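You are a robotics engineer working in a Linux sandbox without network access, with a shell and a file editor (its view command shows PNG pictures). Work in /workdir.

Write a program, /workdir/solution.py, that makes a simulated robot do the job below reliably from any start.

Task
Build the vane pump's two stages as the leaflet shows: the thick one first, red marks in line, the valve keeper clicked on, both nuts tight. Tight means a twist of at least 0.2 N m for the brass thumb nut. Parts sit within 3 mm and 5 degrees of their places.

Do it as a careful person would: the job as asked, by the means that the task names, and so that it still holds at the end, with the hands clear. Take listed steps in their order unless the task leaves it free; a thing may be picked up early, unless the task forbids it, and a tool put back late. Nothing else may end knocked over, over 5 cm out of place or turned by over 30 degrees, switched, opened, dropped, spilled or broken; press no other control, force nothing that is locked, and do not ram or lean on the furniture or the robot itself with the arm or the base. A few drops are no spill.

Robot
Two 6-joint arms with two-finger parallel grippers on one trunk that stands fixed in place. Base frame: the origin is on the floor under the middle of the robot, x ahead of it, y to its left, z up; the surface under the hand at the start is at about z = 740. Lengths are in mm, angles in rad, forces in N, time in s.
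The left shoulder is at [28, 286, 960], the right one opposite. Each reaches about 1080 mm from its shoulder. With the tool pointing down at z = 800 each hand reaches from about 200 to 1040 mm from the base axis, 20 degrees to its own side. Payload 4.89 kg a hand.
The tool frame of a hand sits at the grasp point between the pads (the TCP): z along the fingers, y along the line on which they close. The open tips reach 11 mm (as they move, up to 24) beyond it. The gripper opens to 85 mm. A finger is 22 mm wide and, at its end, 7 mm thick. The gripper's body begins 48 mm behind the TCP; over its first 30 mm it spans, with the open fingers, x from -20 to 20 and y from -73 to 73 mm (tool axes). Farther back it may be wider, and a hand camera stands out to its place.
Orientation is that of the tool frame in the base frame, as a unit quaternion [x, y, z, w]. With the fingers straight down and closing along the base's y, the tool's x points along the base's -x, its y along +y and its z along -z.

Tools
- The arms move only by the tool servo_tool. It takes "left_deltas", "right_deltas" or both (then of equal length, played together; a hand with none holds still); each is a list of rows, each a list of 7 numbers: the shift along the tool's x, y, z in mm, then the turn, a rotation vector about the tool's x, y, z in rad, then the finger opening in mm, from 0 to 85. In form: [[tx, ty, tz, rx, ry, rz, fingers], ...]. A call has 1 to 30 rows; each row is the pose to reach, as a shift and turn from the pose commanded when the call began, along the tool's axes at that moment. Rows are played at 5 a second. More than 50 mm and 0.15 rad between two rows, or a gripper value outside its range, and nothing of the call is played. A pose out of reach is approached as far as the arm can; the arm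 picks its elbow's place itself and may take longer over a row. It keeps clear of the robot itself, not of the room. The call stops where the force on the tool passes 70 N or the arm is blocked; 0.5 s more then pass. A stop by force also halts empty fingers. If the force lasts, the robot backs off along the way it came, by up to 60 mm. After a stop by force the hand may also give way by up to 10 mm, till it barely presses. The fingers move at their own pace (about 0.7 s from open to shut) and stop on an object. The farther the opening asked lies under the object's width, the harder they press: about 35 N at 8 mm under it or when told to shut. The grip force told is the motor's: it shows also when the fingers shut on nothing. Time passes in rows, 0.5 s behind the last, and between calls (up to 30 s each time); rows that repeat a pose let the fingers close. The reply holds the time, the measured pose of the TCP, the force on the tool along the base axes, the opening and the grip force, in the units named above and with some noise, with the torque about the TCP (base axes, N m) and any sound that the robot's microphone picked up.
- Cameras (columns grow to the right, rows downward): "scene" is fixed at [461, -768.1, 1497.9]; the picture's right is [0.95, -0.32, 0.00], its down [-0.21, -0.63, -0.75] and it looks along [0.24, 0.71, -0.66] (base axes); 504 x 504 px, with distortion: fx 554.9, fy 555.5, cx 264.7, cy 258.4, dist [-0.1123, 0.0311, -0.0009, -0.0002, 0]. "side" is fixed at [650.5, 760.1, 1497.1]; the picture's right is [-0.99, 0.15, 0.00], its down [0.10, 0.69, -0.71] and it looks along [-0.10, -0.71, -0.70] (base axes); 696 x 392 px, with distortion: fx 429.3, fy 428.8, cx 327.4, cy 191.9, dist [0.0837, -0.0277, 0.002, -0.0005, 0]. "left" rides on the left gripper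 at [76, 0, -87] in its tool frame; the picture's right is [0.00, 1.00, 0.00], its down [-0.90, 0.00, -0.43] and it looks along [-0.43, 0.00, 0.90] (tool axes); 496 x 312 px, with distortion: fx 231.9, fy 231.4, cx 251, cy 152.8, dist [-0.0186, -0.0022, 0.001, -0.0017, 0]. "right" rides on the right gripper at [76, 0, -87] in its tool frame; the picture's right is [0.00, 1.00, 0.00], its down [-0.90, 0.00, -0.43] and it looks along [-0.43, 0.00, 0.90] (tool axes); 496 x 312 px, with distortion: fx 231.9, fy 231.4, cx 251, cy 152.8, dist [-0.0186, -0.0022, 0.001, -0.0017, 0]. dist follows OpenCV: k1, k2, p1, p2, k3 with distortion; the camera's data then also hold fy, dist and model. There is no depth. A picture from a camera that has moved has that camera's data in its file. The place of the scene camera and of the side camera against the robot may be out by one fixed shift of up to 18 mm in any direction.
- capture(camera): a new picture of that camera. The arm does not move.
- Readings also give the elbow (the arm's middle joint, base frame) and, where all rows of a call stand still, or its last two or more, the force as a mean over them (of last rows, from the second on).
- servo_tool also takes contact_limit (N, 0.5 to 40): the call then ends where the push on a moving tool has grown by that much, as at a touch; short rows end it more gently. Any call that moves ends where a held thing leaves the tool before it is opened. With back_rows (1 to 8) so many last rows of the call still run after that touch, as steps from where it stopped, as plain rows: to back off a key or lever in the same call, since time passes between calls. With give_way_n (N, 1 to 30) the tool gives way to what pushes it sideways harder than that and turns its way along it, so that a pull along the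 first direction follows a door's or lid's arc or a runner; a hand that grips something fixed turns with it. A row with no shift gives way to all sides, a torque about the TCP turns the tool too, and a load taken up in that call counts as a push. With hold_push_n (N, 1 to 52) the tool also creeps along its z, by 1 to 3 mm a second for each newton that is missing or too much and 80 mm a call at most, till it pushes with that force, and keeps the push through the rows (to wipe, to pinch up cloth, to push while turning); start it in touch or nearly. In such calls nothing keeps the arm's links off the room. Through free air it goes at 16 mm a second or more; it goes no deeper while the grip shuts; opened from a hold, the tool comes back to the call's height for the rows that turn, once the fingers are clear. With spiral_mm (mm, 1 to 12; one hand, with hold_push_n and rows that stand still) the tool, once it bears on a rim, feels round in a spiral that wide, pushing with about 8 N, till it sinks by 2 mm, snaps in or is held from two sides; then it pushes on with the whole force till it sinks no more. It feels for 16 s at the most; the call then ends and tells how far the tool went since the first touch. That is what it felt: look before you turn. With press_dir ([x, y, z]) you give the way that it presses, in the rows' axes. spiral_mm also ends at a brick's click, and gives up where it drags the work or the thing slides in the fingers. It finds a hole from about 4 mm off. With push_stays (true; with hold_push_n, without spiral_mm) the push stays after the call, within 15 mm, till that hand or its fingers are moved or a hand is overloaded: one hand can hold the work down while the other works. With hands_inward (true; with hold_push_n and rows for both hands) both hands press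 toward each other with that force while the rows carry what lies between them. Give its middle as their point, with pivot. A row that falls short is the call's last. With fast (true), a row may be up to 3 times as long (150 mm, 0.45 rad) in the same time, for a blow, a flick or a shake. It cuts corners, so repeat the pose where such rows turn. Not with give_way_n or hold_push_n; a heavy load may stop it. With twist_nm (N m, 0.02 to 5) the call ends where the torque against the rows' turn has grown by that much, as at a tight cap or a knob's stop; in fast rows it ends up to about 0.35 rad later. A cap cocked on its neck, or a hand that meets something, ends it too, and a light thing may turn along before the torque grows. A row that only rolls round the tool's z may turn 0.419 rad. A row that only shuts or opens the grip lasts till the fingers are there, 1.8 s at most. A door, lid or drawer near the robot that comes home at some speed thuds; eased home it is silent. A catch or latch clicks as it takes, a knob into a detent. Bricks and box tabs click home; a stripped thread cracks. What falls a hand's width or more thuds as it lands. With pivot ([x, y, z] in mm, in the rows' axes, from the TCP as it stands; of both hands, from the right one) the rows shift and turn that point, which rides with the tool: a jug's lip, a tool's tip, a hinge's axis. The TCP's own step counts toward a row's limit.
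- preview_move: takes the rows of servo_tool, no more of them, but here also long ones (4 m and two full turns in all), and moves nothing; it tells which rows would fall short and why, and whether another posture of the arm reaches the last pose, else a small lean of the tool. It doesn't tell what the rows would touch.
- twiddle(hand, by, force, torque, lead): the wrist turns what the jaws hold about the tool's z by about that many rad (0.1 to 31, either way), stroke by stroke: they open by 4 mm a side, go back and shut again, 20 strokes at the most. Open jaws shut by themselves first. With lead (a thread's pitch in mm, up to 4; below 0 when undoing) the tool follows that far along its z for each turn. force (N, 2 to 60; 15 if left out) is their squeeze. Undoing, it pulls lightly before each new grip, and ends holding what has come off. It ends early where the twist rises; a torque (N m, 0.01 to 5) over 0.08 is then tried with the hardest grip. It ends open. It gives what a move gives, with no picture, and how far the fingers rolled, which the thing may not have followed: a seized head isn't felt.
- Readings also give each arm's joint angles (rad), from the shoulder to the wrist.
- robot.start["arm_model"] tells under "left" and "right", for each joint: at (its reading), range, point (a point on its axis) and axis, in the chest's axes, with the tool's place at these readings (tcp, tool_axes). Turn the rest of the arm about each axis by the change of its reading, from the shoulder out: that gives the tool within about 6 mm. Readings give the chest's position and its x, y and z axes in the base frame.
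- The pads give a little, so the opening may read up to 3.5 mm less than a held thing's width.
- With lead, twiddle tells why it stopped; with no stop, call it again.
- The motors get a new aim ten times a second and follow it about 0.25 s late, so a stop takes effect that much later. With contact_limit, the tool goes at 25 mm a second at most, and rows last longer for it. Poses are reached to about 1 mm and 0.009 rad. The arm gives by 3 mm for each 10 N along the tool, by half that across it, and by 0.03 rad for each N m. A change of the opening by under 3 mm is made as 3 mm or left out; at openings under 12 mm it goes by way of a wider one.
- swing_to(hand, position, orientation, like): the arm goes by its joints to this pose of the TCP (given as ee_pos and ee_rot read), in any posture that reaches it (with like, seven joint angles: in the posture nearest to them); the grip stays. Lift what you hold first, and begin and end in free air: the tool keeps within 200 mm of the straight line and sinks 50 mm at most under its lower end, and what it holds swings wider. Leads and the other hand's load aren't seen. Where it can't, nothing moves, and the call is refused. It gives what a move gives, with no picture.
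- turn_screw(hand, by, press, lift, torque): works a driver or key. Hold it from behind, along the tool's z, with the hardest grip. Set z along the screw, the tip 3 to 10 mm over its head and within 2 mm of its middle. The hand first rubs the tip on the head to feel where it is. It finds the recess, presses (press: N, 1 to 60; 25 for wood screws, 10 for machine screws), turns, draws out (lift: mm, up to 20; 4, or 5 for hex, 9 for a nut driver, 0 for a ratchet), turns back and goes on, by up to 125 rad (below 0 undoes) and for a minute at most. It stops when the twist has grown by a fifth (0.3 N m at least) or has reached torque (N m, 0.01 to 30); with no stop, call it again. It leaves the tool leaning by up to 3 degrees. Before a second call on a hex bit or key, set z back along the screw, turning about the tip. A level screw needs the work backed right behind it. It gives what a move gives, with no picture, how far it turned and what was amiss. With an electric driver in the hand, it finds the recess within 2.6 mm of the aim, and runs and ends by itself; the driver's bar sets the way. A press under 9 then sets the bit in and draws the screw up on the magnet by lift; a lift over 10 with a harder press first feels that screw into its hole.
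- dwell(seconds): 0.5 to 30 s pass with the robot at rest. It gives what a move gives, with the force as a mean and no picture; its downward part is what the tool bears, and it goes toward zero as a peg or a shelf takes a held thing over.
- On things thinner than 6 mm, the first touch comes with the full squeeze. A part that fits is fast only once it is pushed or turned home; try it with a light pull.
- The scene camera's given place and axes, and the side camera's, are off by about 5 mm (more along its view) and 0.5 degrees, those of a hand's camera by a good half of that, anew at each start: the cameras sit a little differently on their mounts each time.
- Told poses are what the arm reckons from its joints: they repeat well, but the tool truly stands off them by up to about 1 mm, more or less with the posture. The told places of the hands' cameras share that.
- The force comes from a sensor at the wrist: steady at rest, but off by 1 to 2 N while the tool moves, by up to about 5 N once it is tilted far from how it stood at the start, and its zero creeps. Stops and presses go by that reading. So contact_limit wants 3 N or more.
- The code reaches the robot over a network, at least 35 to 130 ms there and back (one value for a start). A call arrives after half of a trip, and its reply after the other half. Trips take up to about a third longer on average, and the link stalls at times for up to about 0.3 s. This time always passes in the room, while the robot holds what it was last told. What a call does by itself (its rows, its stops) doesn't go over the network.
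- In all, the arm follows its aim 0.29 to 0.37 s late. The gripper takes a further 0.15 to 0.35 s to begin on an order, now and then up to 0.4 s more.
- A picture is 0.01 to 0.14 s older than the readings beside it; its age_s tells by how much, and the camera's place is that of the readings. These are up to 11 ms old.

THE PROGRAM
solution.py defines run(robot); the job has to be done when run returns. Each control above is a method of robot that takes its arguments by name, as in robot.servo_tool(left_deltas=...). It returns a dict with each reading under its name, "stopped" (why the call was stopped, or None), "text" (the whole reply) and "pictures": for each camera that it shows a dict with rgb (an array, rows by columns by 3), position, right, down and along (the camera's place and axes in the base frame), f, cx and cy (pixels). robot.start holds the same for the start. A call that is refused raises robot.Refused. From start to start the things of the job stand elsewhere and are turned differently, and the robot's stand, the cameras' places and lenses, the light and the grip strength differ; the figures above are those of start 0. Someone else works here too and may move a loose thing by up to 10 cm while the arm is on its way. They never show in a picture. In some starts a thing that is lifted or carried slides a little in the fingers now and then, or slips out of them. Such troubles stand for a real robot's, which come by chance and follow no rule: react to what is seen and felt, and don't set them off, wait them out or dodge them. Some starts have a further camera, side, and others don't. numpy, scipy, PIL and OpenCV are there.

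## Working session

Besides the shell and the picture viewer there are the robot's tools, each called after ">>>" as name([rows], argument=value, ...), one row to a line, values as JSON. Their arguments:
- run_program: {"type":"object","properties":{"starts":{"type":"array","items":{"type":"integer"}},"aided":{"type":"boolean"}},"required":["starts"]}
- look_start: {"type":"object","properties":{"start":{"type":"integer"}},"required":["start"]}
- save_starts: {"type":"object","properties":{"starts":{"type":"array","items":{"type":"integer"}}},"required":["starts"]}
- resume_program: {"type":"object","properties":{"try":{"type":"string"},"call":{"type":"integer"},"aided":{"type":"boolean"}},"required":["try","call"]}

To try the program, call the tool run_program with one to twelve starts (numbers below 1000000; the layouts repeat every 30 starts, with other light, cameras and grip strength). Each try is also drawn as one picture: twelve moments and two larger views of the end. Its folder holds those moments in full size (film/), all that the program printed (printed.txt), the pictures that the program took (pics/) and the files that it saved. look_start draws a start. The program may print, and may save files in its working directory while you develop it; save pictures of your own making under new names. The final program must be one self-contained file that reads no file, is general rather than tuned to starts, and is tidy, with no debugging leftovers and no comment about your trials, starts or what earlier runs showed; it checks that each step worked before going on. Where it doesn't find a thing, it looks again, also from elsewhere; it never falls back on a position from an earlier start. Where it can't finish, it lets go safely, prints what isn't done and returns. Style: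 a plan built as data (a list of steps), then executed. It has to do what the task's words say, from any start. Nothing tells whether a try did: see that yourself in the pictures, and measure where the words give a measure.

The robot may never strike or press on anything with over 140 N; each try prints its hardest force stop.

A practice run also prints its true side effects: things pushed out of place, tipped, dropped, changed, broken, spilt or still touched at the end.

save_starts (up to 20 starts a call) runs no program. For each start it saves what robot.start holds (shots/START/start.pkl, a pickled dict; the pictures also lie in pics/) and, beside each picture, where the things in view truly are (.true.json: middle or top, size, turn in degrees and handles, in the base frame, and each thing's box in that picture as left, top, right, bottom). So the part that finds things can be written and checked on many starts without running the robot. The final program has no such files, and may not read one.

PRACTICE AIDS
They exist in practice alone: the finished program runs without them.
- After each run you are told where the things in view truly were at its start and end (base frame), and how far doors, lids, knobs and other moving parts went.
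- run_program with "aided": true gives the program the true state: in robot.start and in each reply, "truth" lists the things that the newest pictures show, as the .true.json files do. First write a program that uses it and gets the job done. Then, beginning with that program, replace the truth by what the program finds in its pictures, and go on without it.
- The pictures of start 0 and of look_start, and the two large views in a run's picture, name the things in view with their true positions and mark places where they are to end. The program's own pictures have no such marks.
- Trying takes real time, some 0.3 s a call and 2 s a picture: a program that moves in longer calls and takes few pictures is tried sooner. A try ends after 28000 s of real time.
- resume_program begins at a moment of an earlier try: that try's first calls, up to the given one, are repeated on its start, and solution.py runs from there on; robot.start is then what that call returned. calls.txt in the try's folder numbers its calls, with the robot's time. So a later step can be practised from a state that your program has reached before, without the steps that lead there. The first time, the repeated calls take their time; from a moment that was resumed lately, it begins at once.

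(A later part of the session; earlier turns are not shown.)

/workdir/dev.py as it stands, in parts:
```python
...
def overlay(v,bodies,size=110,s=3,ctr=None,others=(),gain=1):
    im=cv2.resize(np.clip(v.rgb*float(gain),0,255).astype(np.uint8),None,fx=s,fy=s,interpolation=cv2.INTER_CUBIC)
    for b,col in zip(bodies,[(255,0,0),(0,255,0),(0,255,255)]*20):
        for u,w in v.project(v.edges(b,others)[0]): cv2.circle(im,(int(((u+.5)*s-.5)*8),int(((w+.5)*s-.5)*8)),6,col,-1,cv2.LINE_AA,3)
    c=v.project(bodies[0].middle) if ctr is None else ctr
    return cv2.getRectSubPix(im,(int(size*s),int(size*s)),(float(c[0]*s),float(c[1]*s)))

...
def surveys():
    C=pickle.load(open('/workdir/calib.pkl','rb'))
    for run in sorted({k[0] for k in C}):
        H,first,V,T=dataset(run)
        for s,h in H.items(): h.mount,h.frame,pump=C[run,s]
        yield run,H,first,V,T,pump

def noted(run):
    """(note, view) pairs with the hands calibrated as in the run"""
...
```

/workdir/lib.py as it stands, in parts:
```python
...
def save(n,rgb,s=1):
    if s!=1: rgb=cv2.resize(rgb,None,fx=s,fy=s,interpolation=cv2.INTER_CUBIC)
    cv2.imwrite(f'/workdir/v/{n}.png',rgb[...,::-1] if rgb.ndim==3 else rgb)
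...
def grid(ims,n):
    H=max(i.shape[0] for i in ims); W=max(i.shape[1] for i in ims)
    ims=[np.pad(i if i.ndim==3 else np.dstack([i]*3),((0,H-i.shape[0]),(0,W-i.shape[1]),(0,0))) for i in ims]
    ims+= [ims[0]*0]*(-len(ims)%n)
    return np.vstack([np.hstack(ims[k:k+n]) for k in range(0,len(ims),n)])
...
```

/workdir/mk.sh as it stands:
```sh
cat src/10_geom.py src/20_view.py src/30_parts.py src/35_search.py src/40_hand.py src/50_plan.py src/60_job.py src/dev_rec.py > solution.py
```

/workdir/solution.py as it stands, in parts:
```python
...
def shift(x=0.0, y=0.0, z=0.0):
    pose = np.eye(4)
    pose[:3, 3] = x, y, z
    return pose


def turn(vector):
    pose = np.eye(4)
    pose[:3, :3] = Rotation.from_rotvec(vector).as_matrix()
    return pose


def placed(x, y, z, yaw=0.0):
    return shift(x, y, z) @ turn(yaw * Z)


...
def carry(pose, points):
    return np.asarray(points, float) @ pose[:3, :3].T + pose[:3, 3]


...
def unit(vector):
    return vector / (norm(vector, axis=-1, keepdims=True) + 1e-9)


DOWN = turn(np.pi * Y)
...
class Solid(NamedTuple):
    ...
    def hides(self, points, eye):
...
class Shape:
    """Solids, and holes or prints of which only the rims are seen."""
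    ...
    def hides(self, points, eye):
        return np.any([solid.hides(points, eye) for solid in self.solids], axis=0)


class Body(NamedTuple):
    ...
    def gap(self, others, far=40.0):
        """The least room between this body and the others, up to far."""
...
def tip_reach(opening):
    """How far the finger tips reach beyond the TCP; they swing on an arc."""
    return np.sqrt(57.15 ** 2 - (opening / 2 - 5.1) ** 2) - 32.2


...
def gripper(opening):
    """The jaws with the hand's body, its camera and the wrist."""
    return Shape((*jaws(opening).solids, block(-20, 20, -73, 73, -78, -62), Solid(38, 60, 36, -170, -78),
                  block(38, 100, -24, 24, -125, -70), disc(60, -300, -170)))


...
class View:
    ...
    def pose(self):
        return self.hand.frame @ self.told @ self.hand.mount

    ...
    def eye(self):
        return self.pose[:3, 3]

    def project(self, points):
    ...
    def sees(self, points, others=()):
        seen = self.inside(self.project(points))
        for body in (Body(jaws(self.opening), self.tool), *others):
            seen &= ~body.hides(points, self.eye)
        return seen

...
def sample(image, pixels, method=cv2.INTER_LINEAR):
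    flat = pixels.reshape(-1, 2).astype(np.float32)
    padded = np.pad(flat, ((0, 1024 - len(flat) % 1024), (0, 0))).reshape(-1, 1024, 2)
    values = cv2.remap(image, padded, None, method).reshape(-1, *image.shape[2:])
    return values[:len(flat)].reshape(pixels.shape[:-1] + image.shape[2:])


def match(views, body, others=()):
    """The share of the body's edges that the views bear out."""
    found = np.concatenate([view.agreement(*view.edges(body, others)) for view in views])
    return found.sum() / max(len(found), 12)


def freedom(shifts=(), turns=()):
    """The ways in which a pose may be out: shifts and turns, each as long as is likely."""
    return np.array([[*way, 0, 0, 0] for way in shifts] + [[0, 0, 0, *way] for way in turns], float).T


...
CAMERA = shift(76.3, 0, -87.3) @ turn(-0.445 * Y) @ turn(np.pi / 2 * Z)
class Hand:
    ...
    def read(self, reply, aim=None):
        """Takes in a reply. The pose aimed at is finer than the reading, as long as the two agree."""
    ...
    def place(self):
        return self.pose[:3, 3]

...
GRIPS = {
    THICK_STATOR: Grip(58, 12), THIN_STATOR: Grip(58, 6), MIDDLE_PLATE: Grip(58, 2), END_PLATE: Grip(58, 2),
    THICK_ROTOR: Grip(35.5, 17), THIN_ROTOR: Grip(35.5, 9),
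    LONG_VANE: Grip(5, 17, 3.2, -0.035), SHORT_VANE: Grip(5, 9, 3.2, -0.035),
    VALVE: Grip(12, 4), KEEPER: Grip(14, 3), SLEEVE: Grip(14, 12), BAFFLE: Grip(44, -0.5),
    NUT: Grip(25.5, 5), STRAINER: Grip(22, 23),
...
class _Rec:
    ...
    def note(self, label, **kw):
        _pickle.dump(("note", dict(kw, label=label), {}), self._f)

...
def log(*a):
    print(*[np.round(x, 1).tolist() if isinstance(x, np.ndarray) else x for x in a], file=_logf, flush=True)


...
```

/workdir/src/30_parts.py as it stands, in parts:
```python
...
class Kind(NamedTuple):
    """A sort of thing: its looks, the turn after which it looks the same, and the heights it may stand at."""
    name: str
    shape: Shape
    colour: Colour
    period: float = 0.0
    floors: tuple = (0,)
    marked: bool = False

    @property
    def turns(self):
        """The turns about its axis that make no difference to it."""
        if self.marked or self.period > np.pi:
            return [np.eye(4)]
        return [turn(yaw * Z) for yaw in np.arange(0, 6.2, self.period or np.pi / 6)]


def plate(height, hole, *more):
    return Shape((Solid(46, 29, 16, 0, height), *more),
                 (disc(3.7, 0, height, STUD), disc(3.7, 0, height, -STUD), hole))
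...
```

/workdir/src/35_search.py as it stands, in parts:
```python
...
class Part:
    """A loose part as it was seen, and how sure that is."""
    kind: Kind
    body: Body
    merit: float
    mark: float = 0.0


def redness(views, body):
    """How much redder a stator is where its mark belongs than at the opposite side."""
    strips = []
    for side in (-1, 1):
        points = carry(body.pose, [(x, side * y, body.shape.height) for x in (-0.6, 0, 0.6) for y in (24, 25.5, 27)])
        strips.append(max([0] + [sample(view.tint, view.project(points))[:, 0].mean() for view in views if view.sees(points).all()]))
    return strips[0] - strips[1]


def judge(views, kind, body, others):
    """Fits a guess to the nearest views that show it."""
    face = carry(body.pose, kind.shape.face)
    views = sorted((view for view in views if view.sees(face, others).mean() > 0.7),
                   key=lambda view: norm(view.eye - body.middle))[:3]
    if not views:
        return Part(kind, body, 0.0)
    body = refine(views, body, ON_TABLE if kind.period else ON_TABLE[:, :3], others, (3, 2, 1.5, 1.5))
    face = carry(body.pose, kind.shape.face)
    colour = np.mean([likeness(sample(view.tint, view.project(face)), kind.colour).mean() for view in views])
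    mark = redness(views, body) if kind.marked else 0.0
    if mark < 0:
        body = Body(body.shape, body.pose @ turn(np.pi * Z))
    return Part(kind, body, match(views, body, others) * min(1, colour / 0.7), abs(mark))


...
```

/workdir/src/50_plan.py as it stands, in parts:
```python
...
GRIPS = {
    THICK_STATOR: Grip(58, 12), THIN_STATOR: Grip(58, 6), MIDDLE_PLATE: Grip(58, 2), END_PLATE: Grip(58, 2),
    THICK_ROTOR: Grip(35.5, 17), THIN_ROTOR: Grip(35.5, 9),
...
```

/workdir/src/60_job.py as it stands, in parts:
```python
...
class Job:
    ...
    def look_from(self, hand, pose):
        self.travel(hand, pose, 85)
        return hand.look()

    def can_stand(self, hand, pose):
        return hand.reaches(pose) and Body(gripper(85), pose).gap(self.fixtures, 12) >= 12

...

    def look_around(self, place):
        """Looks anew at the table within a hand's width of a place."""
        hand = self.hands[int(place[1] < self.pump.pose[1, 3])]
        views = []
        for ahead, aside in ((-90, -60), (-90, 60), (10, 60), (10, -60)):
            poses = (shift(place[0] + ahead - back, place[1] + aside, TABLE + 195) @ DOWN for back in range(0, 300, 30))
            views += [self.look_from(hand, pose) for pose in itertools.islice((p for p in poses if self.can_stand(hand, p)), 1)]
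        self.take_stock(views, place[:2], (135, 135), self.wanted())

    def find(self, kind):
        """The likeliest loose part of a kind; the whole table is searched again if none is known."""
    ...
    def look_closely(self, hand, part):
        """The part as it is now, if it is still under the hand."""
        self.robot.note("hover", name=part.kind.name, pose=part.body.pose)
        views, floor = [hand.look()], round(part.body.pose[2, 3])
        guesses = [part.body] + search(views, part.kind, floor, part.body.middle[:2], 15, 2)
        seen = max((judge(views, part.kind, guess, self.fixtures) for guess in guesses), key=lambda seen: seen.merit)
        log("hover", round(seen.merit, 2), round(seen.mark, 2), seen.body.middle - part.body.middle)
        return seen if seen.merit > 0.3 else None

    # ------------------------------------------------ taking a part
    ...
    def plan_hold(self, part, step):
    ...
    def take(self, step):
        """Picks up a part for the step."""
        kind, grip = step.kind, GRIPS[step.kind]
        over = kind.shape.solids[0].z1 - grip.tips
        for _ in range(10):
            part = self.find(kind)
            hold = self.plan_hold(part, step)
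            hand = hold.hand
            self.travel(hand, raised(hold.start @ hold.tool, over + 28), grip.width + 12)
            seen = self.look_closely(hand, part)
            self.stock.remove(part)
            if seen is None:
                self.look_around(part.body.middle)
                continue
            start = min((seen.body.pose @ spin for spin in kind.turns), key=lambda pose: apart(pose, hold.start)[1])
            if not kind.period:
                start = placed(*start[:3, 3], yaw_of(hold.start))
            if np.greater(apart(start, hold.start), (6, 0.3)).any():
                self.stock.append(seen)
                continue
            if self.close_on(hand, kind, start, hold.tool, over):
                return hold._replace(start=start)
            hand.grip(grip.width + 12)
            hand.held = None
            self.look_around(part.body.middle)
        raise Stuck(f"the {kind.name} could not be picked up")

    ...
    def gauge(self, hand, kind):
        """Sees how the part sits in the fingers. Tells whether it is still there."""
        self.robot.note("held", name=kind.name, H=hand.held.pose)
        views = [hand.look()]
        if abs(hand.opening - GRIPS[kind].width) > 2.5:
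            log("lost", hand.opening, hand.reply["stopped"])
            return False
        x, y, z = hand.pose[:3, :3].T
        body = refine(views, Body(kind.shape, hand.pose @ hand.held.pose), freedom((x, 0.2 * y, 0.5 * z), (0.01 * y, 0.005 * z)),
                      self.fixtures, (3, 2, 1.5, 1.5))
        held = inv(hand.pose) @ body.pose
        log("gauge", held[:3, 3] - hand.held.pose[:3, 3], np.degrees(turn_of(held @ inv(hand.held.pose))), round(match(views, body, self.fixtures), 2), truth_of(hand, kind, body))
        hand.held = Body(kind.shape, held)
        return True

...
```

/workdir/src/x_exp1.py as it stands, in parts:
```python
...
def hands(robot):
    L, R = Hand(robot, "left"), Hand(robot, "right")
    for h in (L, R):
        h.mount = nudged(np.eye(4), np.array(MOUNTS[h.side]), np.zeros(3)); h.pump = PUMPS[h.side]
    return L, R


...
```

```bash
cd /workdir; cat dev.py lib.py t8.py t10.py; cat runs/017_start1/log.txt | cut -c1-200 | sed -n 1,200p
```

```text
import pickle, cv2, numpy as np, glob
from lib import grid, save
def load(run):
    run=(glob.glob(f'/workdir/runs/{run}')+glob.glob(f'/workdir/runs/{run}*'))[0]; out=[]
    with open(run+'/rec.pkl','rb') as f:
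        while True:
            try: n,kw,r=pickle.load(f)
            except (EOFError,pickle.UnpicklingError): break
            for p in r.get('pictures',{}).values(): p['rgb']=cv2.imdecode(p['rgb'],1)
            out.append((n,kw,r))
    return out
class Fake:
    def __init__(s,start): s.start=start
def overlay(v,bodies,size=110,s=3,ctr=None,others=(),gain=1):
    im=cv2.resize(np.clip(v.rgb*float(gain),0,255).astype(np.uint8),None,fx=s,fy=s,interpolation=cv2.INTER_CUBIC)
    for b,col in zip(bodies,[(255,0,0),(0,255,0),(0,255,255)]*20):
        for u,w in v.project(v.edges(b,others)[0]): cv2.circle(im,(int(((u+.5)*s-.5)*8),int(((w+.5)*s-.5)*8)),6,col,-1,cv2.LINE_AA,3)
    c=v.project(bodies[0].middle) if ctr is None else ctr
    return cv2.getRectSubPix(im,(int(size*s),int(size*s)),(float(c[0]*s),float(c[1]*s)))

def dataset(run):
    """hands, calibration views, survey views"""
    import solution as S
    R=load(run); st=R[0][2]
    H={s:S.Hand(Fake(st),s) for s in('left','right')}
    first=[S.View(H[s],st['pictures'][s]) for s in H]
    V={'calib':[],'survey':[]}; T={}; lab=None
    for n,kw,r in R[1:]:
        if n=='note': lab=kw['label']
        elif n=='capture': V.setdefault(lab,[]).append(S.View(H[kw['camera']],r['pictures'][kw['camera']]))
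        elif n=='servo_tool':
            for h in H.values(): h.read(r)
        for t in r.get('truth',[]): T[(t['name'],tuple(t['centre']))]=t
    return H,first,V,list(T.values())

def surveys():
    C=pickle.load(open('/workdir/calib.pkl','rb'))
    for run in sorted({k[0] for k in C}):
        H,first,V,T=dataset(run)
        for s,h in H.items(): h.mount,h.frame,pump=C[run,s]
        yield run,H,first,V,T,pump

def noted(run):
    """(note, view) pairs with the hands calibrated as in the run"""
    import solution as S
    R=load(run); H={s:S.Hand(Fake(R[0][2]),s) for s in('left','right')}
    out=[]; note=None; cal={'left':[],'right':[]}; job=S.Job(Fake(R[0][2])); job.hands=list(H.values()); job.find_pump()
    for n,kw,r in R[1:]:
        if n=='note': note=kw
        elif n=='capture':
            h=H[kw['camera']]; v=S.View(h,r['pictures'][h.side]); v.truth=r.get('truth',[]); cal[h.side].append(v)
            if len(cal[h.side])==5:
                it=iter(cal[h.side]); job.look_from=lambda *a: next(it); job.calibrate(h,h.side=='right')
            if note: out.append((note,v)); note=None
        else:
            for h in H.values(): h.read(r)
    return job,out
import numpy as np, cv2, pickle, json, glob
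from scipy.spatial.transform import Rotation as Rot
class Cam:
    def __init__(s,p):
        s.rgb=p.get('rgb'); s.pos=np.array(p['position'],float)
        s.R=np.array([p['right'],p['down'],p['along']],float)
        s.K=np.array([[p['f'],0,p['cx']],[0,p.get('fy',p['f']),p['cy']],[0,0,1.]])
        s.d=np.array(p.get('dist',[0]*5),float)
    def proj(s,P):
        P=np.asarray(P,float); q=(P-s.pos)@s.R.T
        x=q[...,0]/q[...,2]; y=q[...,1]/q[...,2]; r=x*x+y*y
        k1,k2,p1,p2,k3=s.d; g=1+k1*r+k2*r*r+k3*r**3
        xd=x*g+2*p1*x*y+p2*(r+2*x*x); yd=y*g+p1*(r+2*y*y)+2*p2*x*y
        return np.stack([s.K[0,0]*xd+s.K[0,2],s.K[1,1]*yd+s.K[1,2]],-1)
    def ray(s,uv):
        uv=np.asarray(uv,float); n=cv2.undistortPoints(uv.reshape(-1,1,2),s.K,s.d).reshape(-1,2)
        d=np.c_[n,np.ones(len(n))]@s.R
        return d.reshape(uv.shape[:-1]+(3,))
    def onz(s,uv,z):
        d=s.ray(uv); return s.pos+d*((z-s.pos[2])/d[...,2:3])
def tri(obs):
    A=np.zeros((3,3));b=np.zeros(3)
    for c,uv in obs:
        d=c.ray(uv); d/=np.linalg.norm(d); M=np.eye(3)-np.outer(d,d); A+=M;b+=M@c.pos
    return np.linalg.solve(A,b)
def start(i): return pickle.load(open(f'/workdir/shots/{i}/start.pkl','rb'))
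def truth(i):
    T={}
    for f in glob.glob(f'/workdir/shots/{i}/pics/*.true.json'):
        for t in json.load(open(f))['things']: T[(t['name'],tuple(t['centre']))]=t
    return [T[k] for k in sorted(T)]
def loadcam(png):
    p=json.load(open(png[:-4]+'.json')); p['rgb']=cv2.imread(png)[...,::-1].copy(); return Cam(p)
def ortho(c,x0,x1,y0,y1,z,s=2,interp=cv2.INTER_CUBIC):
    X,Y=np.meshgrid(np.arange(x1,x0,-1/s),np.arange(y1,y0,-1/s),indexing='ij')
    uv=c.proj(np.stack([X,Y,np.full_like(X,z)],-1)).astype(np.float32)
    return cv2.remap(c.rgb,uv[...,0],uv[...,1],interp)
def save(n,rgb,s=1):
    if s!=1: rgb=cv2.resize(rgb,None,fx=s,fy=s,interpolation=cv2.INTER_CUBIC)
    cv2.imwrite(f'/workdir/v/{n}.png',rgb[...,::-1] if rgb.ndim==3 else rgb)
def pk(run,name):
    r=pickle.load(open(f'/workdir/runs/{run}/{name}.pkl','rb')); c=Cam(list(r['pictures'].values())[0]); c.r=r; return c
def crop(c,w,h,s,cx=251,cy=153):
    return cv2.resize(c.rgb[max(0,cy-h//2):cy+h//2,max(0,cx-w//2):cx+w//2],None,fx=s,fy=s,interpolation=cv2.INTER_CUBIC)
def grid(ims,n):
    H=max(i.shape[0] for i in ims); W=max(i.shape[1] for i in ims)
    ims=[np.pad(i if i.ndim==3 else np.dstack([i]*3),((0,H-i.shape[0]),(0,W-i.shape[1]),(0,0))) for i in ims]
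    ims+= [ims[0]*0]*(-len(ims)%n)
    return np.vstack([np.hstack(ims[k:k+n]) for k in range(0,len(ims),n)])
def patch(c,ctr,yaw,z,hx,hy,s=6,gridmm=0,gain=None):
    """rectified view in the part's frame: columns = part x, rows = -part y"""
    u=np.arange(-hx,hx+1e-6,1/s); v=np.arange(hy,-hy-1e-6,-1/s); U,V=np.meshgrid(u,v)
    cs,sn=np.cos(yaw),np.sin(yaw)
    P=np.stack([ctr[0]+cs*U-sn*V,ctr[1]+sn*U+cs*V,np.full_like(U,z)],-1)
    uv=c.proj(P).astype(np.float32); im=cv2.remap(c.rgb,uv[...,0],uv[...,1],cv2.INTER_CUBIC)
    if gain: im=np.clip(im.astype(float)*gain,0,255).astype(np.uint8)
    if gridmm:
        o=im.copy()
        for x in np.arange(-(hx//gridmm)*gridmm,hx+.1,gridmm): cv2.line(o,(int(round((x+hx)*s)),0),(int(round((x+hx)*s)),9999),(255,0,0) if x==0 else (0,255,255),1)
        for y in np.arange(-(hy//gridmm)*gridmm,hy+.1,gridmm): cv2.line(o,(0,int(round((hy-y)*s))),(9999,int(round((hy-y)*s))),(255,0,0) if y==0 else (0,255,255),1)
        im=cv2.addWeighted(im,.7,o,.3,0)
    return im
import solution as S, numpy as np, time, sys
from dev import *
np.set_printoptions(precision=2,suppress=True,linewidth=170)
for run,H,first,V,T,pump in surveys():
    if sys.argv[1:] and not any(run.endswith('t'+a) for a in sys.argv[1:]): continue
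    t0=time.time(); P=S.Body(S.PUMP.shape,pump); W=V['survey']
    m=S.search(first+W,S.MARGIN,740,S.carry(pump,[0,190,0])[:2],(90,170),1)[0].pose
    if m[:3,1]@pump[:3,1]<0: m=m@S.turn(np.pi*S.Z)
    leaf=S.Body(S.LEAFLET,m@S.shift(0,-5,0)@S.turn(-.49*S.X))
    st=S.take_stock(W,S.KINDS,P,[P,leaf],S.carry(pump,[50,0,0])[:2],(300,520))
    good=[];bad=[];T=list(T)
    for p in st:
        t=[t for t in T if p.kind.name in t['name'] and np.linalg.norm(np.array(t['centre'][:2])-p.body.middle[:2])<5 and abs(t['foot_top_z'][0]-p.body.pose[2,3])<3]
        if t:
            T.remove(t[0]); dy=np.degrees(S.wrap((S.yaw_of(p.body.pose)-np.radians(t[0]['yaw']))*2*np.pi/p.kind.period))*p.kind.period/2/np.pi if p.kind.period else 0
            good.append(f"{p.kind.name[:5]+p.kind.name[-3:]}:{p.merit:.2f}"+(f"(yaw{dy:.0f})" if abs(dy)>5 else ""))
        else: bad.append(f"{p.kind.name}:{p.merit:.2f}@{(p.body.middle-pump[:3,3]).round().astype(int)}")
    print(run,round(time.time()-t0),' '.join(good)); print('   other',' '.join(bad[:8])); print('   missed',[(t['name'],t['centre']) for t in T])
import solution as S, numpy as np
from dev import *
ims=[]
for run in ('017_start0','017_start1','017_start2'):
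    job,N=noted(run)
    for n,v in N:
        if n['label']=='hover' and 'stator' in n['name']:
            b=S.Body([k for k in S.KINDS if k.name==n['name']][0].shape,n['pose'])
            pts=S.carry(b.pose,[(x, side * y, b.shape.height) for side in(-1,1) for x in (0,) for y in (24, 25.5, 27)])
            print(v.sees(pts),S.sample(v.tint,v.project(pts))[:,0].round(2))
            ims.append(overlay(v,[b],170,2.5,gain=1.4))
save('a',grid(ims,3))
stock [('spacer sleeve', [754.0, -111.0, 753.0], np.float64(0.43))]
===== thick stator call 54
hold left 45.1 rolls [np.float64(1.1), np.float64(2.0)] lean -0.0
hover 0.76 0 [0.1, -0.0, -0.1]
hold left 44.7 rolls [np.float64(1.1), np.float64(-1.2)] lean 0.0
hover 0.76 0 [-0.0, 0.0, 0.1]
grip 58.0 35.2 [-0.0, 0.0, 1.2]
gauge [-0.1, 0.1, -0.3] [-0.0, -0.2, -0.0] 0.74 TRUE [-0.6, -0.7, -0.3] yaw -179 tilt 0
gauge [0.0, -0.0, -0.0] [-0.0, -0.1, 0.1] 0.64 TRUE [-0.1, -0.1, -0.2] yaw -180 tilt 0
lower True [0.4, -0.1, 90.1] [0.5, -0.8, -4.7] []
spiral [-0.1, -0.8, 10.0] [0.6, 0.2, -4.7] None
lower True [0.3, 0.3, 0.9] [0.7, -0.1, -4.9] []
open [0.3, -0.0, -0.2] []
placed [0.4, -0.9, 0.2] 0.59 TRUE [-0.4, -1.4, 0.0] yaw -180 tilt 0
===== thick rotor call 77
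hold left 2.6 rolls [np.float64(1.1), np.float64(-1.2)] lean 0.0
hover 0.75 0.0 [0.1, -0.2, -0.1]
grip 35.2 35.4 [0.1, -0.2, 0.8]
gauge [-0.0, 0.1, 0.0] [-0.0, -0.0, 0.1] 0.57 TRUE [-0.9, -0.7, -1.2] yaw -179 tilt 0
gauge [-0.0, 0.0, 0.1] [0.0, 0.2, -0.1] 0.59 TRUE [-1.0, -0.6, 0.0] yaw -180 tilt 0
lower False [0.6, -0.4, 0.5] [0.3, -0.2, -0.9] []
open [0.4, -0.1, 0.6] []
placed [0.0, 0.0, 0.0] 0.0 TRUE [0.1, -0.4, 0.2] yaw -180 tilt 0
===== long vane call 95
hold right 4.3 rolls [np.float64(-1.8), np.float64(1.1)] lean 0.03
hover 0.67 0.0 [0.1, -0.9, 0.0]
grip 4.8 40.5 [-0.1, -0.6, -0.2]
gauge [0.3, -0.2, 0.1] [0.0, 0.0, -0.0] 0.27 TRUE [-0.5, 0.2, -0.2] yaw -180 tilt 0
gauge [-0.2, -0.0, 0.1] [0.0, -0.1, -0.0] 0.29 TRUE [-0.5, -1.6, 0.0] yaw -179 tilt 0
lower False [0.2, 0.2, -0.2] [0.0, 0.1, 0.1] []
open [-0.1, -0.1, -0.1] []
placed [0.0, 0.0, 0.0] 0.0 TRUE [-0.8, -1.1, 0.5] yaw -180 tilt 0
===== long vane call 113
hold right 3.2 rolls [np.float64(-1.8), np.float64(1.1)] lean 0.03
hover 0.69 0.0 [0.4, -0.7, 0.0]
grip 5.2 40.2 [-0.4, 0.1, 0.3]
gauge [-0.4, -0.1, 0.0] [-0.0, 0.0, 0.0] 0.4 TRUE [-0.2, 1.5, 0.2] yaw 0 tilt 1
gauge [0.1, -0.0, 0.1] [0.0, 0.1, 0.0] 0.52 TRUE [-0.8, -1.6, 0.6] yaw 0 tilt 1
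lower False [0.2, 0.5, 0.5] [-0.1, 0.1, -0.1] []
open [-0.0, -0.1, -0.2] []
placed [0.0, 0.0, 0.0] 0.0 TRUE [0.1, -0.7, 0.5] yaw -2 tilt 0
===== middle plate call 131
hold left 3.2 rolls [np.float64(1.3), np.float64(2.0)] lean -0.0
hover 0.73 0.0 [0.1, 0.5, -0.3]
grip 58.0 37.5 [0.2, 0.2, 0.8]
gauge [0.3, 0.2, -0.4] [-0.0, 0.2, 0.1] 0.75 TRUE [-1.3, -1.3, -0.1] yaw 0 tilt 0
gauge [-0.0, 0.0, 0.1] [0.0, 0.0, 0.1] 0.67 TRUE [-0.2, -1.4, -0.4] yaw 1 tilt 0
lower True [0.4, 0.1, 0.5] [0.0, 0.1, -1.3] []
open [0.2, 0.3, 0.4] []
placed [0.4, 0.0, 0.1] 0.57 TRUE [0.6, -0.4, 0.0] yaw 0 tilt 0
===== thin stator call 148
hold left 0.8 rolls [np.float64(-0.3), np.float64(-1.2)] lean 0.0
hover 0.75 0 [0.2, 0.0, -0.2]
grip 58.0 33.8 [0.2, -0.3, 0.6]
gauge [-0.1, 0.1, 0.2] [-0.0, 0.3, -0.0] 0.75 TRUE [-2.1, 0.1, -0.7] yaw 0 tilt 0
gauge [-0.1, -0.1, 0.1] [-0.0, -0.1, 0.0] 0.65 TRUE [-1.0, 0.4, -1.0] yaw 0 tilt 1
lower True [-0.4, 0.2, 54.3] [0.7, 0.5, -4.0] []
spiral [-0.5, -1.0, 0.2] [-0.1, -0.1, 0.9] stopped in row 3 (left hand): it sank and bears again, or is held from two sides; the commanded pose is now the measured one
open [0.3, 0.3, 0.6] []
placed [-0.5, -0.6, 0.4] 0.52 TRUE [-0.4, -0.4, 0.0] yaw 0 tilt 0
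===== thin rotor call 166
hold left 2.6 rolls [np.float64(0.0), np.float64(-1.2)] lean 0.0
hover 0.79 0.0 [0.6, -0.1, 0.1]
grip 35.2 34.9 [0.6, 0.4, 0.1]
gauge [-0.2, 0.2, -0.1] [-0.0, -0.1, -0.0] 0.64 TRUE [-1.1, 0.3, -0.2] yaw 1 tilt 0
gauge [-0.0, -0.0, -0.0] [-0.0, 0.1, -0.1] 0.51 TRUE [-0.3, -0.0, -0.4] yaw 1 tilt 0
lower False [0.1, -0.1, -0.6] [0.4, 0.5, -0.8] []
open [0.5, 0.3, -0.1] []
placed [0.0, 0.0, 0.0] 0.0 TRUE [0.1, -0.4, 0.2] yaw 0 tilt 0
===== short vane call 182
hold right 4.8 rolls [np.float64(-0.4), np.float64(1.1)] lean 0.03
hover 0.71 0.0 [0.8, -0.1, -0.2]
grip 4.8 40.1 [0.5, 0.1, -0.1]
gauge [-0.0, -0.2, -0.0] [-0.0, 0.0, -0.0] 0.41 TRUE [-1.2, -0.5, 0.1] yaw 0 tilt 1
gauge [0.2, -0.0, 0.0] [-0.0, 0.0, -0.0] 0.23 TRUE [-1.2, -1.5, -0.3] yaw 0 tilt 1
lower False [-0.1, -0.6, -0.4] [-0.4, -0.4, 0.4] []
open [-0.1, -0.2, 0.1] []
placed [0.0, 0.0, 0.0] 0.0 TRUE [-0.8, -1.1, 0.5] yaw 0 tilt 0
===== short vane call 199
hold right 3.5 rolls [np.float64(1.1), np.float64(1.1)] lean 0.03
hover 0.64 0.0 [1.1, 0.9, -0.0]
grip 4.8 40.4 [0.4, -0.0, -0.6]
gauge [-0.8, -0.2, -0.1] [0.0, 0.1, -0.0] 0.45 TRUE [-1.1, -1.1, 0.7] yaw -180 tilt 0
gauge [-0.0, -0.1, 0.1] [0.0, -0.1, 0.0] 0.4 TRUE [-0.9, -1.8, 0.8] yaw -180 tilt 0
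lower True [0.5, -0.0, 6.3] [-0.3, 0.0, 0.8] []
spiral [1.5, 0.7, -2.7] [-0.9, -0.2, 6.5] stopped in row 3 (right hand): it sank and bears again, or is held from two sides; the commanded pose is now the measured one
open [0.1, -0.1, 0.5] []
placed [0.0, 0.0, 0.0] 0.0 TRUE [0.1, -0.7, 0.5] yaw -178 tilt 0
===== end plate call 217
hold left 3.1 rolls [np.float64(0.4), np.float64(2.0)] lean -0.0
hover 0.72 0.0 [0.5, 0.2, -0.3]
grip 58.0 36.6 [0.5, 0.0, 0.6]
gauge [-0.2, 0.1, -0.1] [-0.0, -0.2, -0.0] 0.64 TRUE [-1.1, -0.2, -0.5] yaw 0 tilt 0
gauge [0.0, 0.0, -0.1] [0.0, 0.1, -0.1] 0.67 TRUE [0.0, -1.4, -0.1] yaw 0 tilt 0
lower True [0.4, -0.2, 0.8] [0.0, 0.1, -0.8] []
open [-0.0, 0.3, 0.4] []
placed [0.7, -0.2, 0.4] 0.58 TRUE [-0.4, -0.4, 0.0] yaw 0 tilt 0
===== exhaust valve call 234
hold right 2.6 rolls [np.float64(-0.7), np.float64(0.6)] lean 0.0
hover 0.6 0.0 [0.5, 0.2, 0.0]
grip 11.6 29.3 [-0.0, -0.1, -0.2]
gauge [-0.6, 0.1, -0.1] [0.0, 0.0, -0.0] 0.35 TRUE [-1.4, 0.2, 0.7] yaw 71 tilt 0
gauge [0.5, 0.1, 0.1] [-0.0, 0.0, -0.0] 0.31 TRUE [-0.5, -0.9, -0.1] yaw 71 tilt 1
lower False [0.3, -0.1, -0.4] [-0.9, -0.1, 4.0] []
open [0.1, -0.1, -0.1] []
placed [0.5, -0.4, -0.6] 0.46 TRUE [-0.4, -1.5, -0.5] yaw 71 tilt 0
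===== valve keeper call 251
hold right 0.6 rolls [np.float64(-0.7), np.float64(-0.5)] lean 0.0
hover 0.75 0.0 [0.2, 0.2, -0.0]
grip 14.0 31.2 [0.3, -0.2, -0.2]
gauge [0.3, -0.0, 0.2] [-0.0, 0.1, -0.0] 0.4 TRUE [0.6, -0.1, 0.2] yaw 128 tilt 0
gauge [0.2, 0.0, 0.2] [-0.0, 0.1, -0.0] 0.36 TRUE [-0.2, -0.1, 0.1] yaw 128 tilt 0
lower False [0.5, 0.2, -0.8] [0.1, -0.7, 1.8] []
open [-0.0, -0.3, 0.5] []
placed [0.8, 0.4, -0.7] 0.69 TRUE [0.6, -0.5, 0.0] yaw 128 tilt 0
  ! 271 None ['heard: snap']
press 30 True [0.1, -0.5, -1.3]
===== spacer sleeve call 272
hold right 0.5 rolls [np.float64(-0.5), np.float64(-0.9)] lean 0.0
hover 0.58 0.0 [0.3, 0.2, 0.0]
grip 13.2 32.7 [-0.4, 0.1, 0.7]
gauge [-0.1, 0.0, 0.0] [-0.0, -0.1, 0.0] 0.28 TRUE [-0.9, -0.9, 0.4] yaw 24 tilt 0
gauge [-0.4, 0.0, 0.1] [0.0, -0.2, 0.0] 0.46 TRUE [-1.2, -0.1, -0.2] yaw 24 tilt 0
lower False [0.5, -0.2, -0.2] [-0.7, -0.1, 3.5] []
open [-0.0, 0.4, 1.1] []
placed [-0.3, -0.1, -0.2] 0.41 TRUE [-1.2, -0.4, 0.0] yaw 24 tilt 0
===== spacer sleeve call 289
hold right 0.4 rolls [np.float64(-0.2), np.float64(0.0)] lean 0.0
hover 0.69 0.0 [0.7, 0.2, -0.0]
grip 12.8 32.7 [-0.0, 0.1, -0.3]
gauge [-0.3, 0.1, -0.0] [0.0, -0.2, 0.0] 0.48 TRUE [-1.2, -0.7, 0.5] yaw -67 tilt 0
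gauge [0.2, 0.2, 0.2] [0.0, -0.2, 0.0] 0.28 TRUE [-0.9, -0.9, -0.3] yaw -68 tilt 1
lower False [0.5, -0.0, -0.1] [-1.5, -0.4, 3.6] []
open [-0.6, -0.3, 1.5] []
placed [0.5, 0.0, 0.4] 0.42 TRUE [-0.5, -1.4, 0.0] yaw -68 tilt 0
===== oil baffle call 305
hold right 2.4 rolls [np.float64(-1.5), np.float64(1.1)] lean 0.0
hover 0.75 0.0 [0.6, -0.5, -0.2]
grip 44.0 41.9 [-0.0, -0.2, 0.2]
gauge [-0.5, 0.2, 0.0] [-0.0, 0.2, 0.1] 0.76 TRUE [-0.6, -0.2, 0.5] yaw 0 tilt 0
gauge [0.2, 0.1, 0.1] [0.0, -0.2, 0.0] 0.65 TRUE [-0.3, -1.0, 0.1] yaw 0 tilt 0
lower False [-0.4, 0.5, -0.3] [-1.1, -0.4, 3.8] []
open [-0.1, 0.0, 1.4] []
placed [-0.3, 0.6, -0.4] 0.71 TRUE [-0.4, -0.4, 0.0] yaw 0 tilt 0
===== thumb nut call 322
hold right -0.8 rolls [np.float64(-0.4), np.float64(-0.4)] lean 0.0
hover 0.71 0.0 [0.6, -0.6, -0.1]
grip 26.0 34.4 [0.5, -0.6, 0.0]
gauge [-0.2, 0.1, 0.1] [-0.0, 0.2, -0.0] 0.49 
gauge [0.0, 0.0, 0.1] [-0.0, 0.2, -0.0] 0.46 
lower False [0.8, -0.2, -0.1] [0.2, 1.4, 3.6] []
twiddle 17.977 None [0.6, -0.7, 31.4] []
twiddle 15.708 None [0.3, -1.0, 29.5] []
twiddle 4.398 the twist at the wrist rose to the torque asked for [0.5, -0.9, 29.4] []
open [0.3, -0.7, -0.8] []
placed [0.5, -0.1, 0.3] 0.63 
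===== thumb nut call 342
hold right -0.8 rolls [np.float64(-0.9), np.float64(-0.5)] lean 0.0
hover 0.7 0.0 [0.7, -0.5, -0.1]
grip 24.8 31.6 [0.6, -0.2, -0.7]
gauge [0.0, 0.1, 0.2] [-0.0, 0.3, 0.0] 0.5 
gauge [-0.0, 0.1, 0.2] [0.0, 0.2, -0.0] 0.43 
lower True [0.3, 0.0, -0.1] [0.7, 0.1, 0.3] []
twiddle 17.802 None [0.0, -1.0, 33.6] []
twiddle 15.708 None [-0.1, -1.0, 32.2] []
twiddle 4.398 the twist at the wrist rose to the torque asked for [0.0, -0.9, 30.9] []
open [0.6, -0.1, -0.6] []
placed [0.3, 0.1, -0.4] 0.68 
===== inlet strainer call 362
hold right 6.6 rolls [np.float64(-0.6), np.float64(0.7)] lean 0.2
hover 0.67 0.0 [0.3, -0.4, -0.3]
grip 21.2 34.2 [0.8, 0.3, -0.1]
gauge [-0.7, 0.2, 0.0] [0.0, 0.0, -0.0] 0.51 TRUE [-0.7, -0.3, 0.0] yaw -103 tilt 0
gauge [0.3, 0.1, 0.1] [0.0, 0.0, 0.0] 0.52 TRUE [-0.8, -0.6, -0.6] yaw -104 tilt 0
lower False [-0.0, -0.3, 0.1] [1.7, 1.0, 3.9] []
open [1.1, -0.1, 0.5] []
placed [-0.2, 0.3, -0.8] 0.76 TRUE [-1.1, -0.4, 0.0] yaw -104 tilt 0
```

View /workdir/start0/pics/000_scene.png

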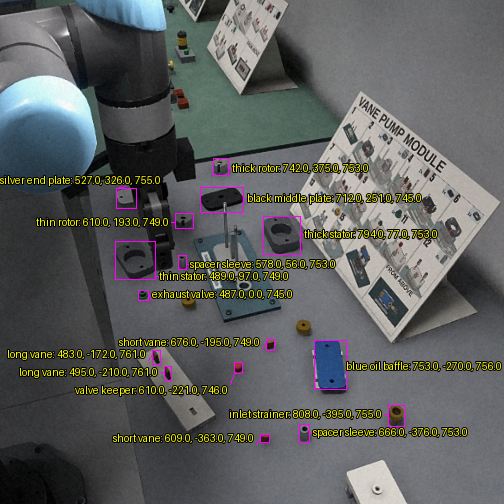

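```bash
cd /workdir; cat > t11.py <<'EOF'
import solution as S, numpy as np
from dev import *
ims=[]
for run,H,first,V,T,pump in surveys():
    if run not in ('015_start1','016_start6','016_start10'): continue
    for t in T:
        if 'stator' not in t['name']: continue
        k=S.THICK_STATOR if 'thick' in t['name'] else S.THIN_STATOR
        b=S.Body(k.shape,S.placed(*t['centre'][:2],740,np.radians(t['yaw'])))
        c=[]
        for v in V['survey']+V['calib']:
            p=S.carry(b.pose,[(0,-29.2,z) for z in np.linspace(3,k.shape.height-3,4)])
            n=-b.pose[:3,1]
            cos=S.unit(v.eye-p[1])@n
            if v.sees(p).all() and cos>0.1: c.append((cos/np.linalg.norm(v.eye-p[1]),cos,v))
        c.sort(key=lambda a:-a[0])
        print(run,t['name'],[(round(a[1],2),round(a[1]/a[0])) for a in c])
        for a in c[:2]: ims.append(overlay(a[2],[],100,2.5,ctr=a[2].project(b.middle),gain=1.4))
save('a',grid(ims,4))
EOF
python t11.py
```

```text
015_start1 thick stator [(np.float64(0.64), 358), (np.float64(0.4), 344), (np.float64(0.31), 287)]
015_start1 thin stator [(np.float64(0.64), 365), (np.float64(0.6), 428), (np.float64(0.16), 292), (np.float64(0.18), 368), (np.float64(0.19), 475)]
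016_start10 thick stator [(np.float64(0.46), 408), (np.float64(0.27), 318)]
016_start10 thin stator [(np.float64(0.75), 410), (np.float64(0.53), 327), (np.float64(0.59), 407), (np.float64(0.34), 322), (np.float64(0.18), 303), (np.float64(0.17), 304), (np.float64(0.15), 291), (np.float64(0.14), 402)]
016_start6 thick stator [(np.float64(0.69), 286), (np.float64(0.68), 283), (np.float64(0.61), 328), (np.float64(0.61), 327), (np.float64(0.57), 311), (np.float64(0.56), 308), (np.float64(0.68), 381), (np.float64(0.55), 333), (np.float64(0.45), 426), (np.float64(0.35), 333), (np.float64(0.13), 277)]
016_start6 thin stator [(np.float64(0.6), 358), (np.float64(0.58), 365), (np.float64(0.51), 432), (np.float64(0.25), 297), (np.float64(0.23), 306), (np.float64(0.21), 382)]
```

View /workdir/v/a.png

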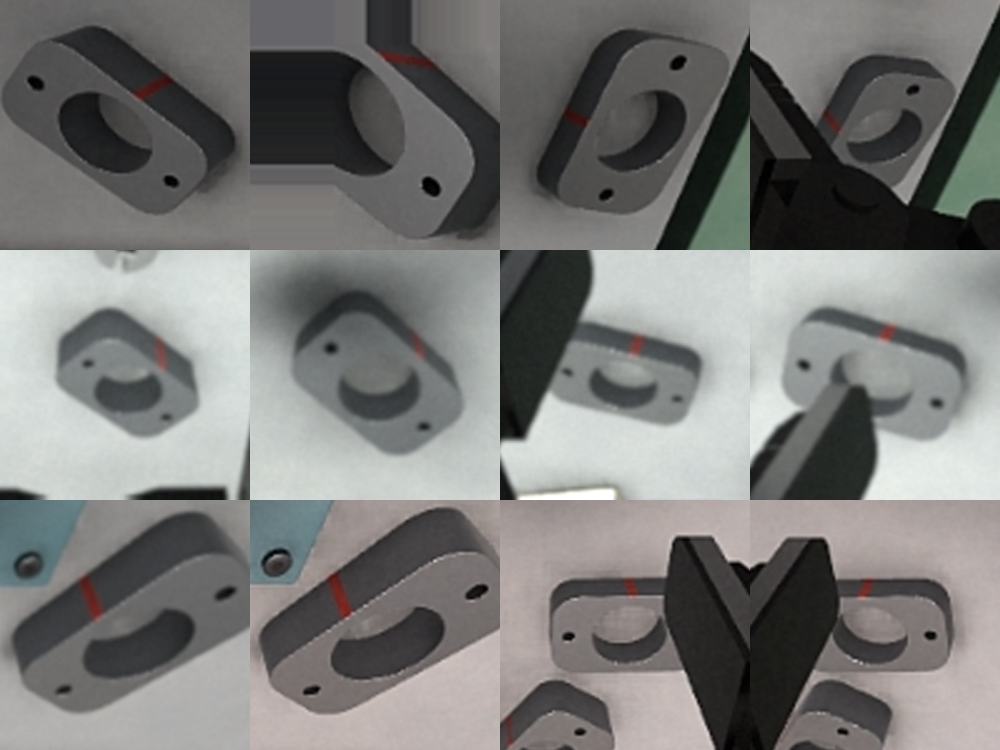

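```bash
cd /workdir; python - <<'EOF'
import re
p='src/35_search.py'; s=open(p).read()
a=s.index('def redness'); b=s.index('def judge')
s=s[:a]+'''def redness(view, body):
    """How much redder than the rest of that wall a stator is where its mark belongs."""
    wall = body.shape.solids[0]
    points = carry(body.pose, [[(x, -wall.b, share * wall.z1) for share in (0.3, 0.5, 0.7)] for x in range(-12, 13)])
    red = sample(view.tint, view.project(points))[..., 0].mean(1)
    return red[8:-8].max() - np.median(red)


'''+s[b:]
s=s.replace('''    mark = redness(views, body) if kind.marked else 0.0
    if mark < 0:
        body = Body(body.shape, body.pose @ turn(np.pi * Z))
    return Part(kind, body, match(views, body, others) * min(1, colour / 0.7), abs(mark))''','''    return Part(kind, body, match(views, body, others) * min(1, colour / 0.7))''')
s=s.replace("    merit: float\n    mark: float = 0.0\n","    merit: float\n")
open(p,'w').write(s)
p='src/30_parts.py'; s=open(p).read()
s=s.replace('''    @property
    def turns(self):
        """The turns about its axis that make no difference to it."""
        if self.marked or self.period > np.pi:
            return [np.eye(4)]
        return [turn(yaw * Z) for yaw in np.arange(0, 6.2, self.period or np.pi / 6)]
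''','''    @property
    def alike(self):
        """The turns about its axis after which it looks the same from above."""
        return [turn(yaw * Z) for yaw in np.arange(0, 6.2, self.period or np.pi / 6)]

    @property
    def turns(self):
        """Those of them that make no difference to the pump."""
        return self.alike[:1] if self.marked else self.alike
''')
open(p,'w').write(s)
p='src/60_job.py'; s=open(p).read()
s=s.replace('''        log("hover", round(seen.merit, 2), round(seen.mark, 2), seen.body.middle - part.body.middle)
        return seen if seen.merit > 0.3 else None
''','''        log("hover", round(seen.merit, 2), seen.body.middle - part.body.middle)
        return seen if seen.merit > 0.3 else None

    def read_mark(self, part):
        """Turns a stator's frame so that its red mark lies at -y. Tells whether that is sure."""
        sides, plain = [part.body.pose @ spin for spin in part.kind.alike], []
        for side in sorted(sides, key=lambda side: -side[0, 1]):
            stands = [(hand, side @ placed(0, -out, height, np.pi / 2 + yaw) @ DOWN)
                      for out, height in ((70, 110), (40, 90), (110, 190)) for yaw in (0, 0.5, -0.5)
                      for hand in self.hands_for(side[:3, 3])]
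            wall = carry(side, [(x, -29.5, 9) for x in (-12, 0, 12)])
            for hand, pose in itertools.islice((stand for stand in stands if self.can_stand(*stand)
                                                and not any(body.hides(wall, carry(stand[1], CAMERA[:3, 3])).any() for body in self.fixtures)), 1):
                self.robot.note("mark", name=part.kind.name, pose=side)
                view = self.look_from(hand, pose)
                seen = judge([view], part.kind, Body(part.kind.shape, side), self.fixtures)
                log("mark", hand.side, round(seen.merit, 2), round(redness(view, seen.body), 2))
                if seen.merit < 0.3:
                    return False
                if redness(view, seen.body) > 0.2:
                    part.body = seen.body
                    return True
                plain.append(seen.body.pose)
        if len(plain) == 1:
            part.body = Body(part.kind.shape, plain[0] @ turn(np.pi * Z))
        return len(plain) == 1
''')
s=s.replace('''    def look_around(self, place):
        """Looks anew at the table within a hand's width of a place."""
        hand = self.hands[int(place[1] < self.pump.pose[1, 3])]
''','''    def hands_for(self, place):
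        """Both hands, first the one on whose side of the pump a place lies."""
        return self.hands if place[1] > self.pump.pose[1, 3] else self.hands[::-1]

    def look_around(self, place):
        """Looks anew at the table within a hand's width of a place."""
        hand = self.hands_for(place)[0]
''')
s=s.replace('''            part = self.find(kind)
            hold = self.plan_hold(part, step)
''','''            part = self.find(kind)
            if kind.marked and not self.read_mark(part):
                self.look_around(part.body.middle)
                continue
            hold = self.plan_hold(part, step)
''')
s=s.replace("start = min((seen.body.pose @ spin for spin in kind.turns)","start = min((seen.body.pose @ spin for spin in kind.alike)")
s=s.replace("freedom((x, 0.2 * y, 0.5 * z), (0.01 * y, 0.005 * z)),\n                      self.fixtures, (3, 2, 1.5, 1.5))","freedom((x, 0.2 * y, 1.5 * z), (0.02 * y, 0.005 * z)),\n                      self.fixtures, (6, 4, 3, 2, 1.5, 1.5))")
open(p,'w').write(s)
EOF
sh mk.sh; cat > t12.py <<'EOF'
import solution as S, numpy as np
from dev import *
job,N=noted('017_start1')
n,v=N[0]
k=S.THICK_STATOR
p=S.Part(k,S.Body(k.shape,n['pose']),1)
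g=S.GRIPS[k]
tool = (S.shift(g.aside, 0, g.tips) @ S.DOWN @ S.shift(0, 0, -S.tip_reach(g.width)))
print(S.Body(S.gripper(70),n['pose']@tool).gap(job.fixtures,12))
for f in (0,np.pi):
  seat=job.pump.pose@S.shift(0,0,28)@S.turn(f*S.Z)
  b=S.Body(S.gripper(65),seat@tool)
  print(b.gap(job.fixtures,12))
  for s in b.shape.solids: print(np.round(s,1), round(S.Body(S.Shape((s,)),b.pose).gap([job.pump],12),1))
print(job.pump.pose[:3,3],n['pose'][:3,3])
EOF
python t12.py
```

```text
12
-0.8710686073779925
[11.   3.5  0.3  6.  18.   0.  36. ] 12
[ 11.    7.    0.3 -24.    6.    0.   39.5] 12
[ 14.   16.    0.3 -48.  -24.    0.   48.5] 12
[ 11.    3.5   0.3   6.   18.    0.  -36. ] 12
[ 11.    7.    0.3 -24.    6.    0.  -39.5] 12
[ 14.   16.    0.3 -48.  -24.    0.  -48.5] 12
[ 15.5  73.    0.3 -62.  -48.    0.    0. ] 12
[ 20.   73.    0.3 -78.  -62.    0.    0. ] 12
[  38.   60.   36. -170.  -78.    0.    0.] -0.3
[  31.    24.     0.3 -125.   -70.    69.     0. ] -0.9
[  60.   60.   60. -300. -170.    0.    0.] 12
-0.8710686073779996
[11.   3.5  0.3  6.  18.   0.  36. ] 12
[ 11.    7.    0.3 -24.    6.    0.   39.5] 12
[ 14.   16.    0.3 -48.  -24.    0.   48.5] 12
[ 11.    3.5   0.3   6.   18.    0.  -36. ] 12
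[ 11.    7.    0.3 -24.    6.    0.  -39.5] 12
[ 14.   16.    0.3 -48.  -24.    0.  -48.5] 12
[ 15.5  73.    0.3 -62.  -48.    0.    0. ] 12
[ 20.   73.    0.3 -78.  -62.    0.    0. ] 12
[  38.   60.   36. -170.  -78.    0.    0.] -0.3
[  31.    24.     0.3 -125.   -70.    69.     0. ] -0.9
[  60.   60.   60. -300. -170.    0.    0.] 12
[670.36768318  20.43599136 740.        ] [521.64880337  81.28667074 740.25526127]
```

```bash
cd /workdir; sed -i 's/THICK_STATOR: Grip(58, 12)/THICK_STATOR: Grip(58, 15)/' src/50_plan.py; sh mk.sh; python -c "import solution"
```

```text
(no output)
```

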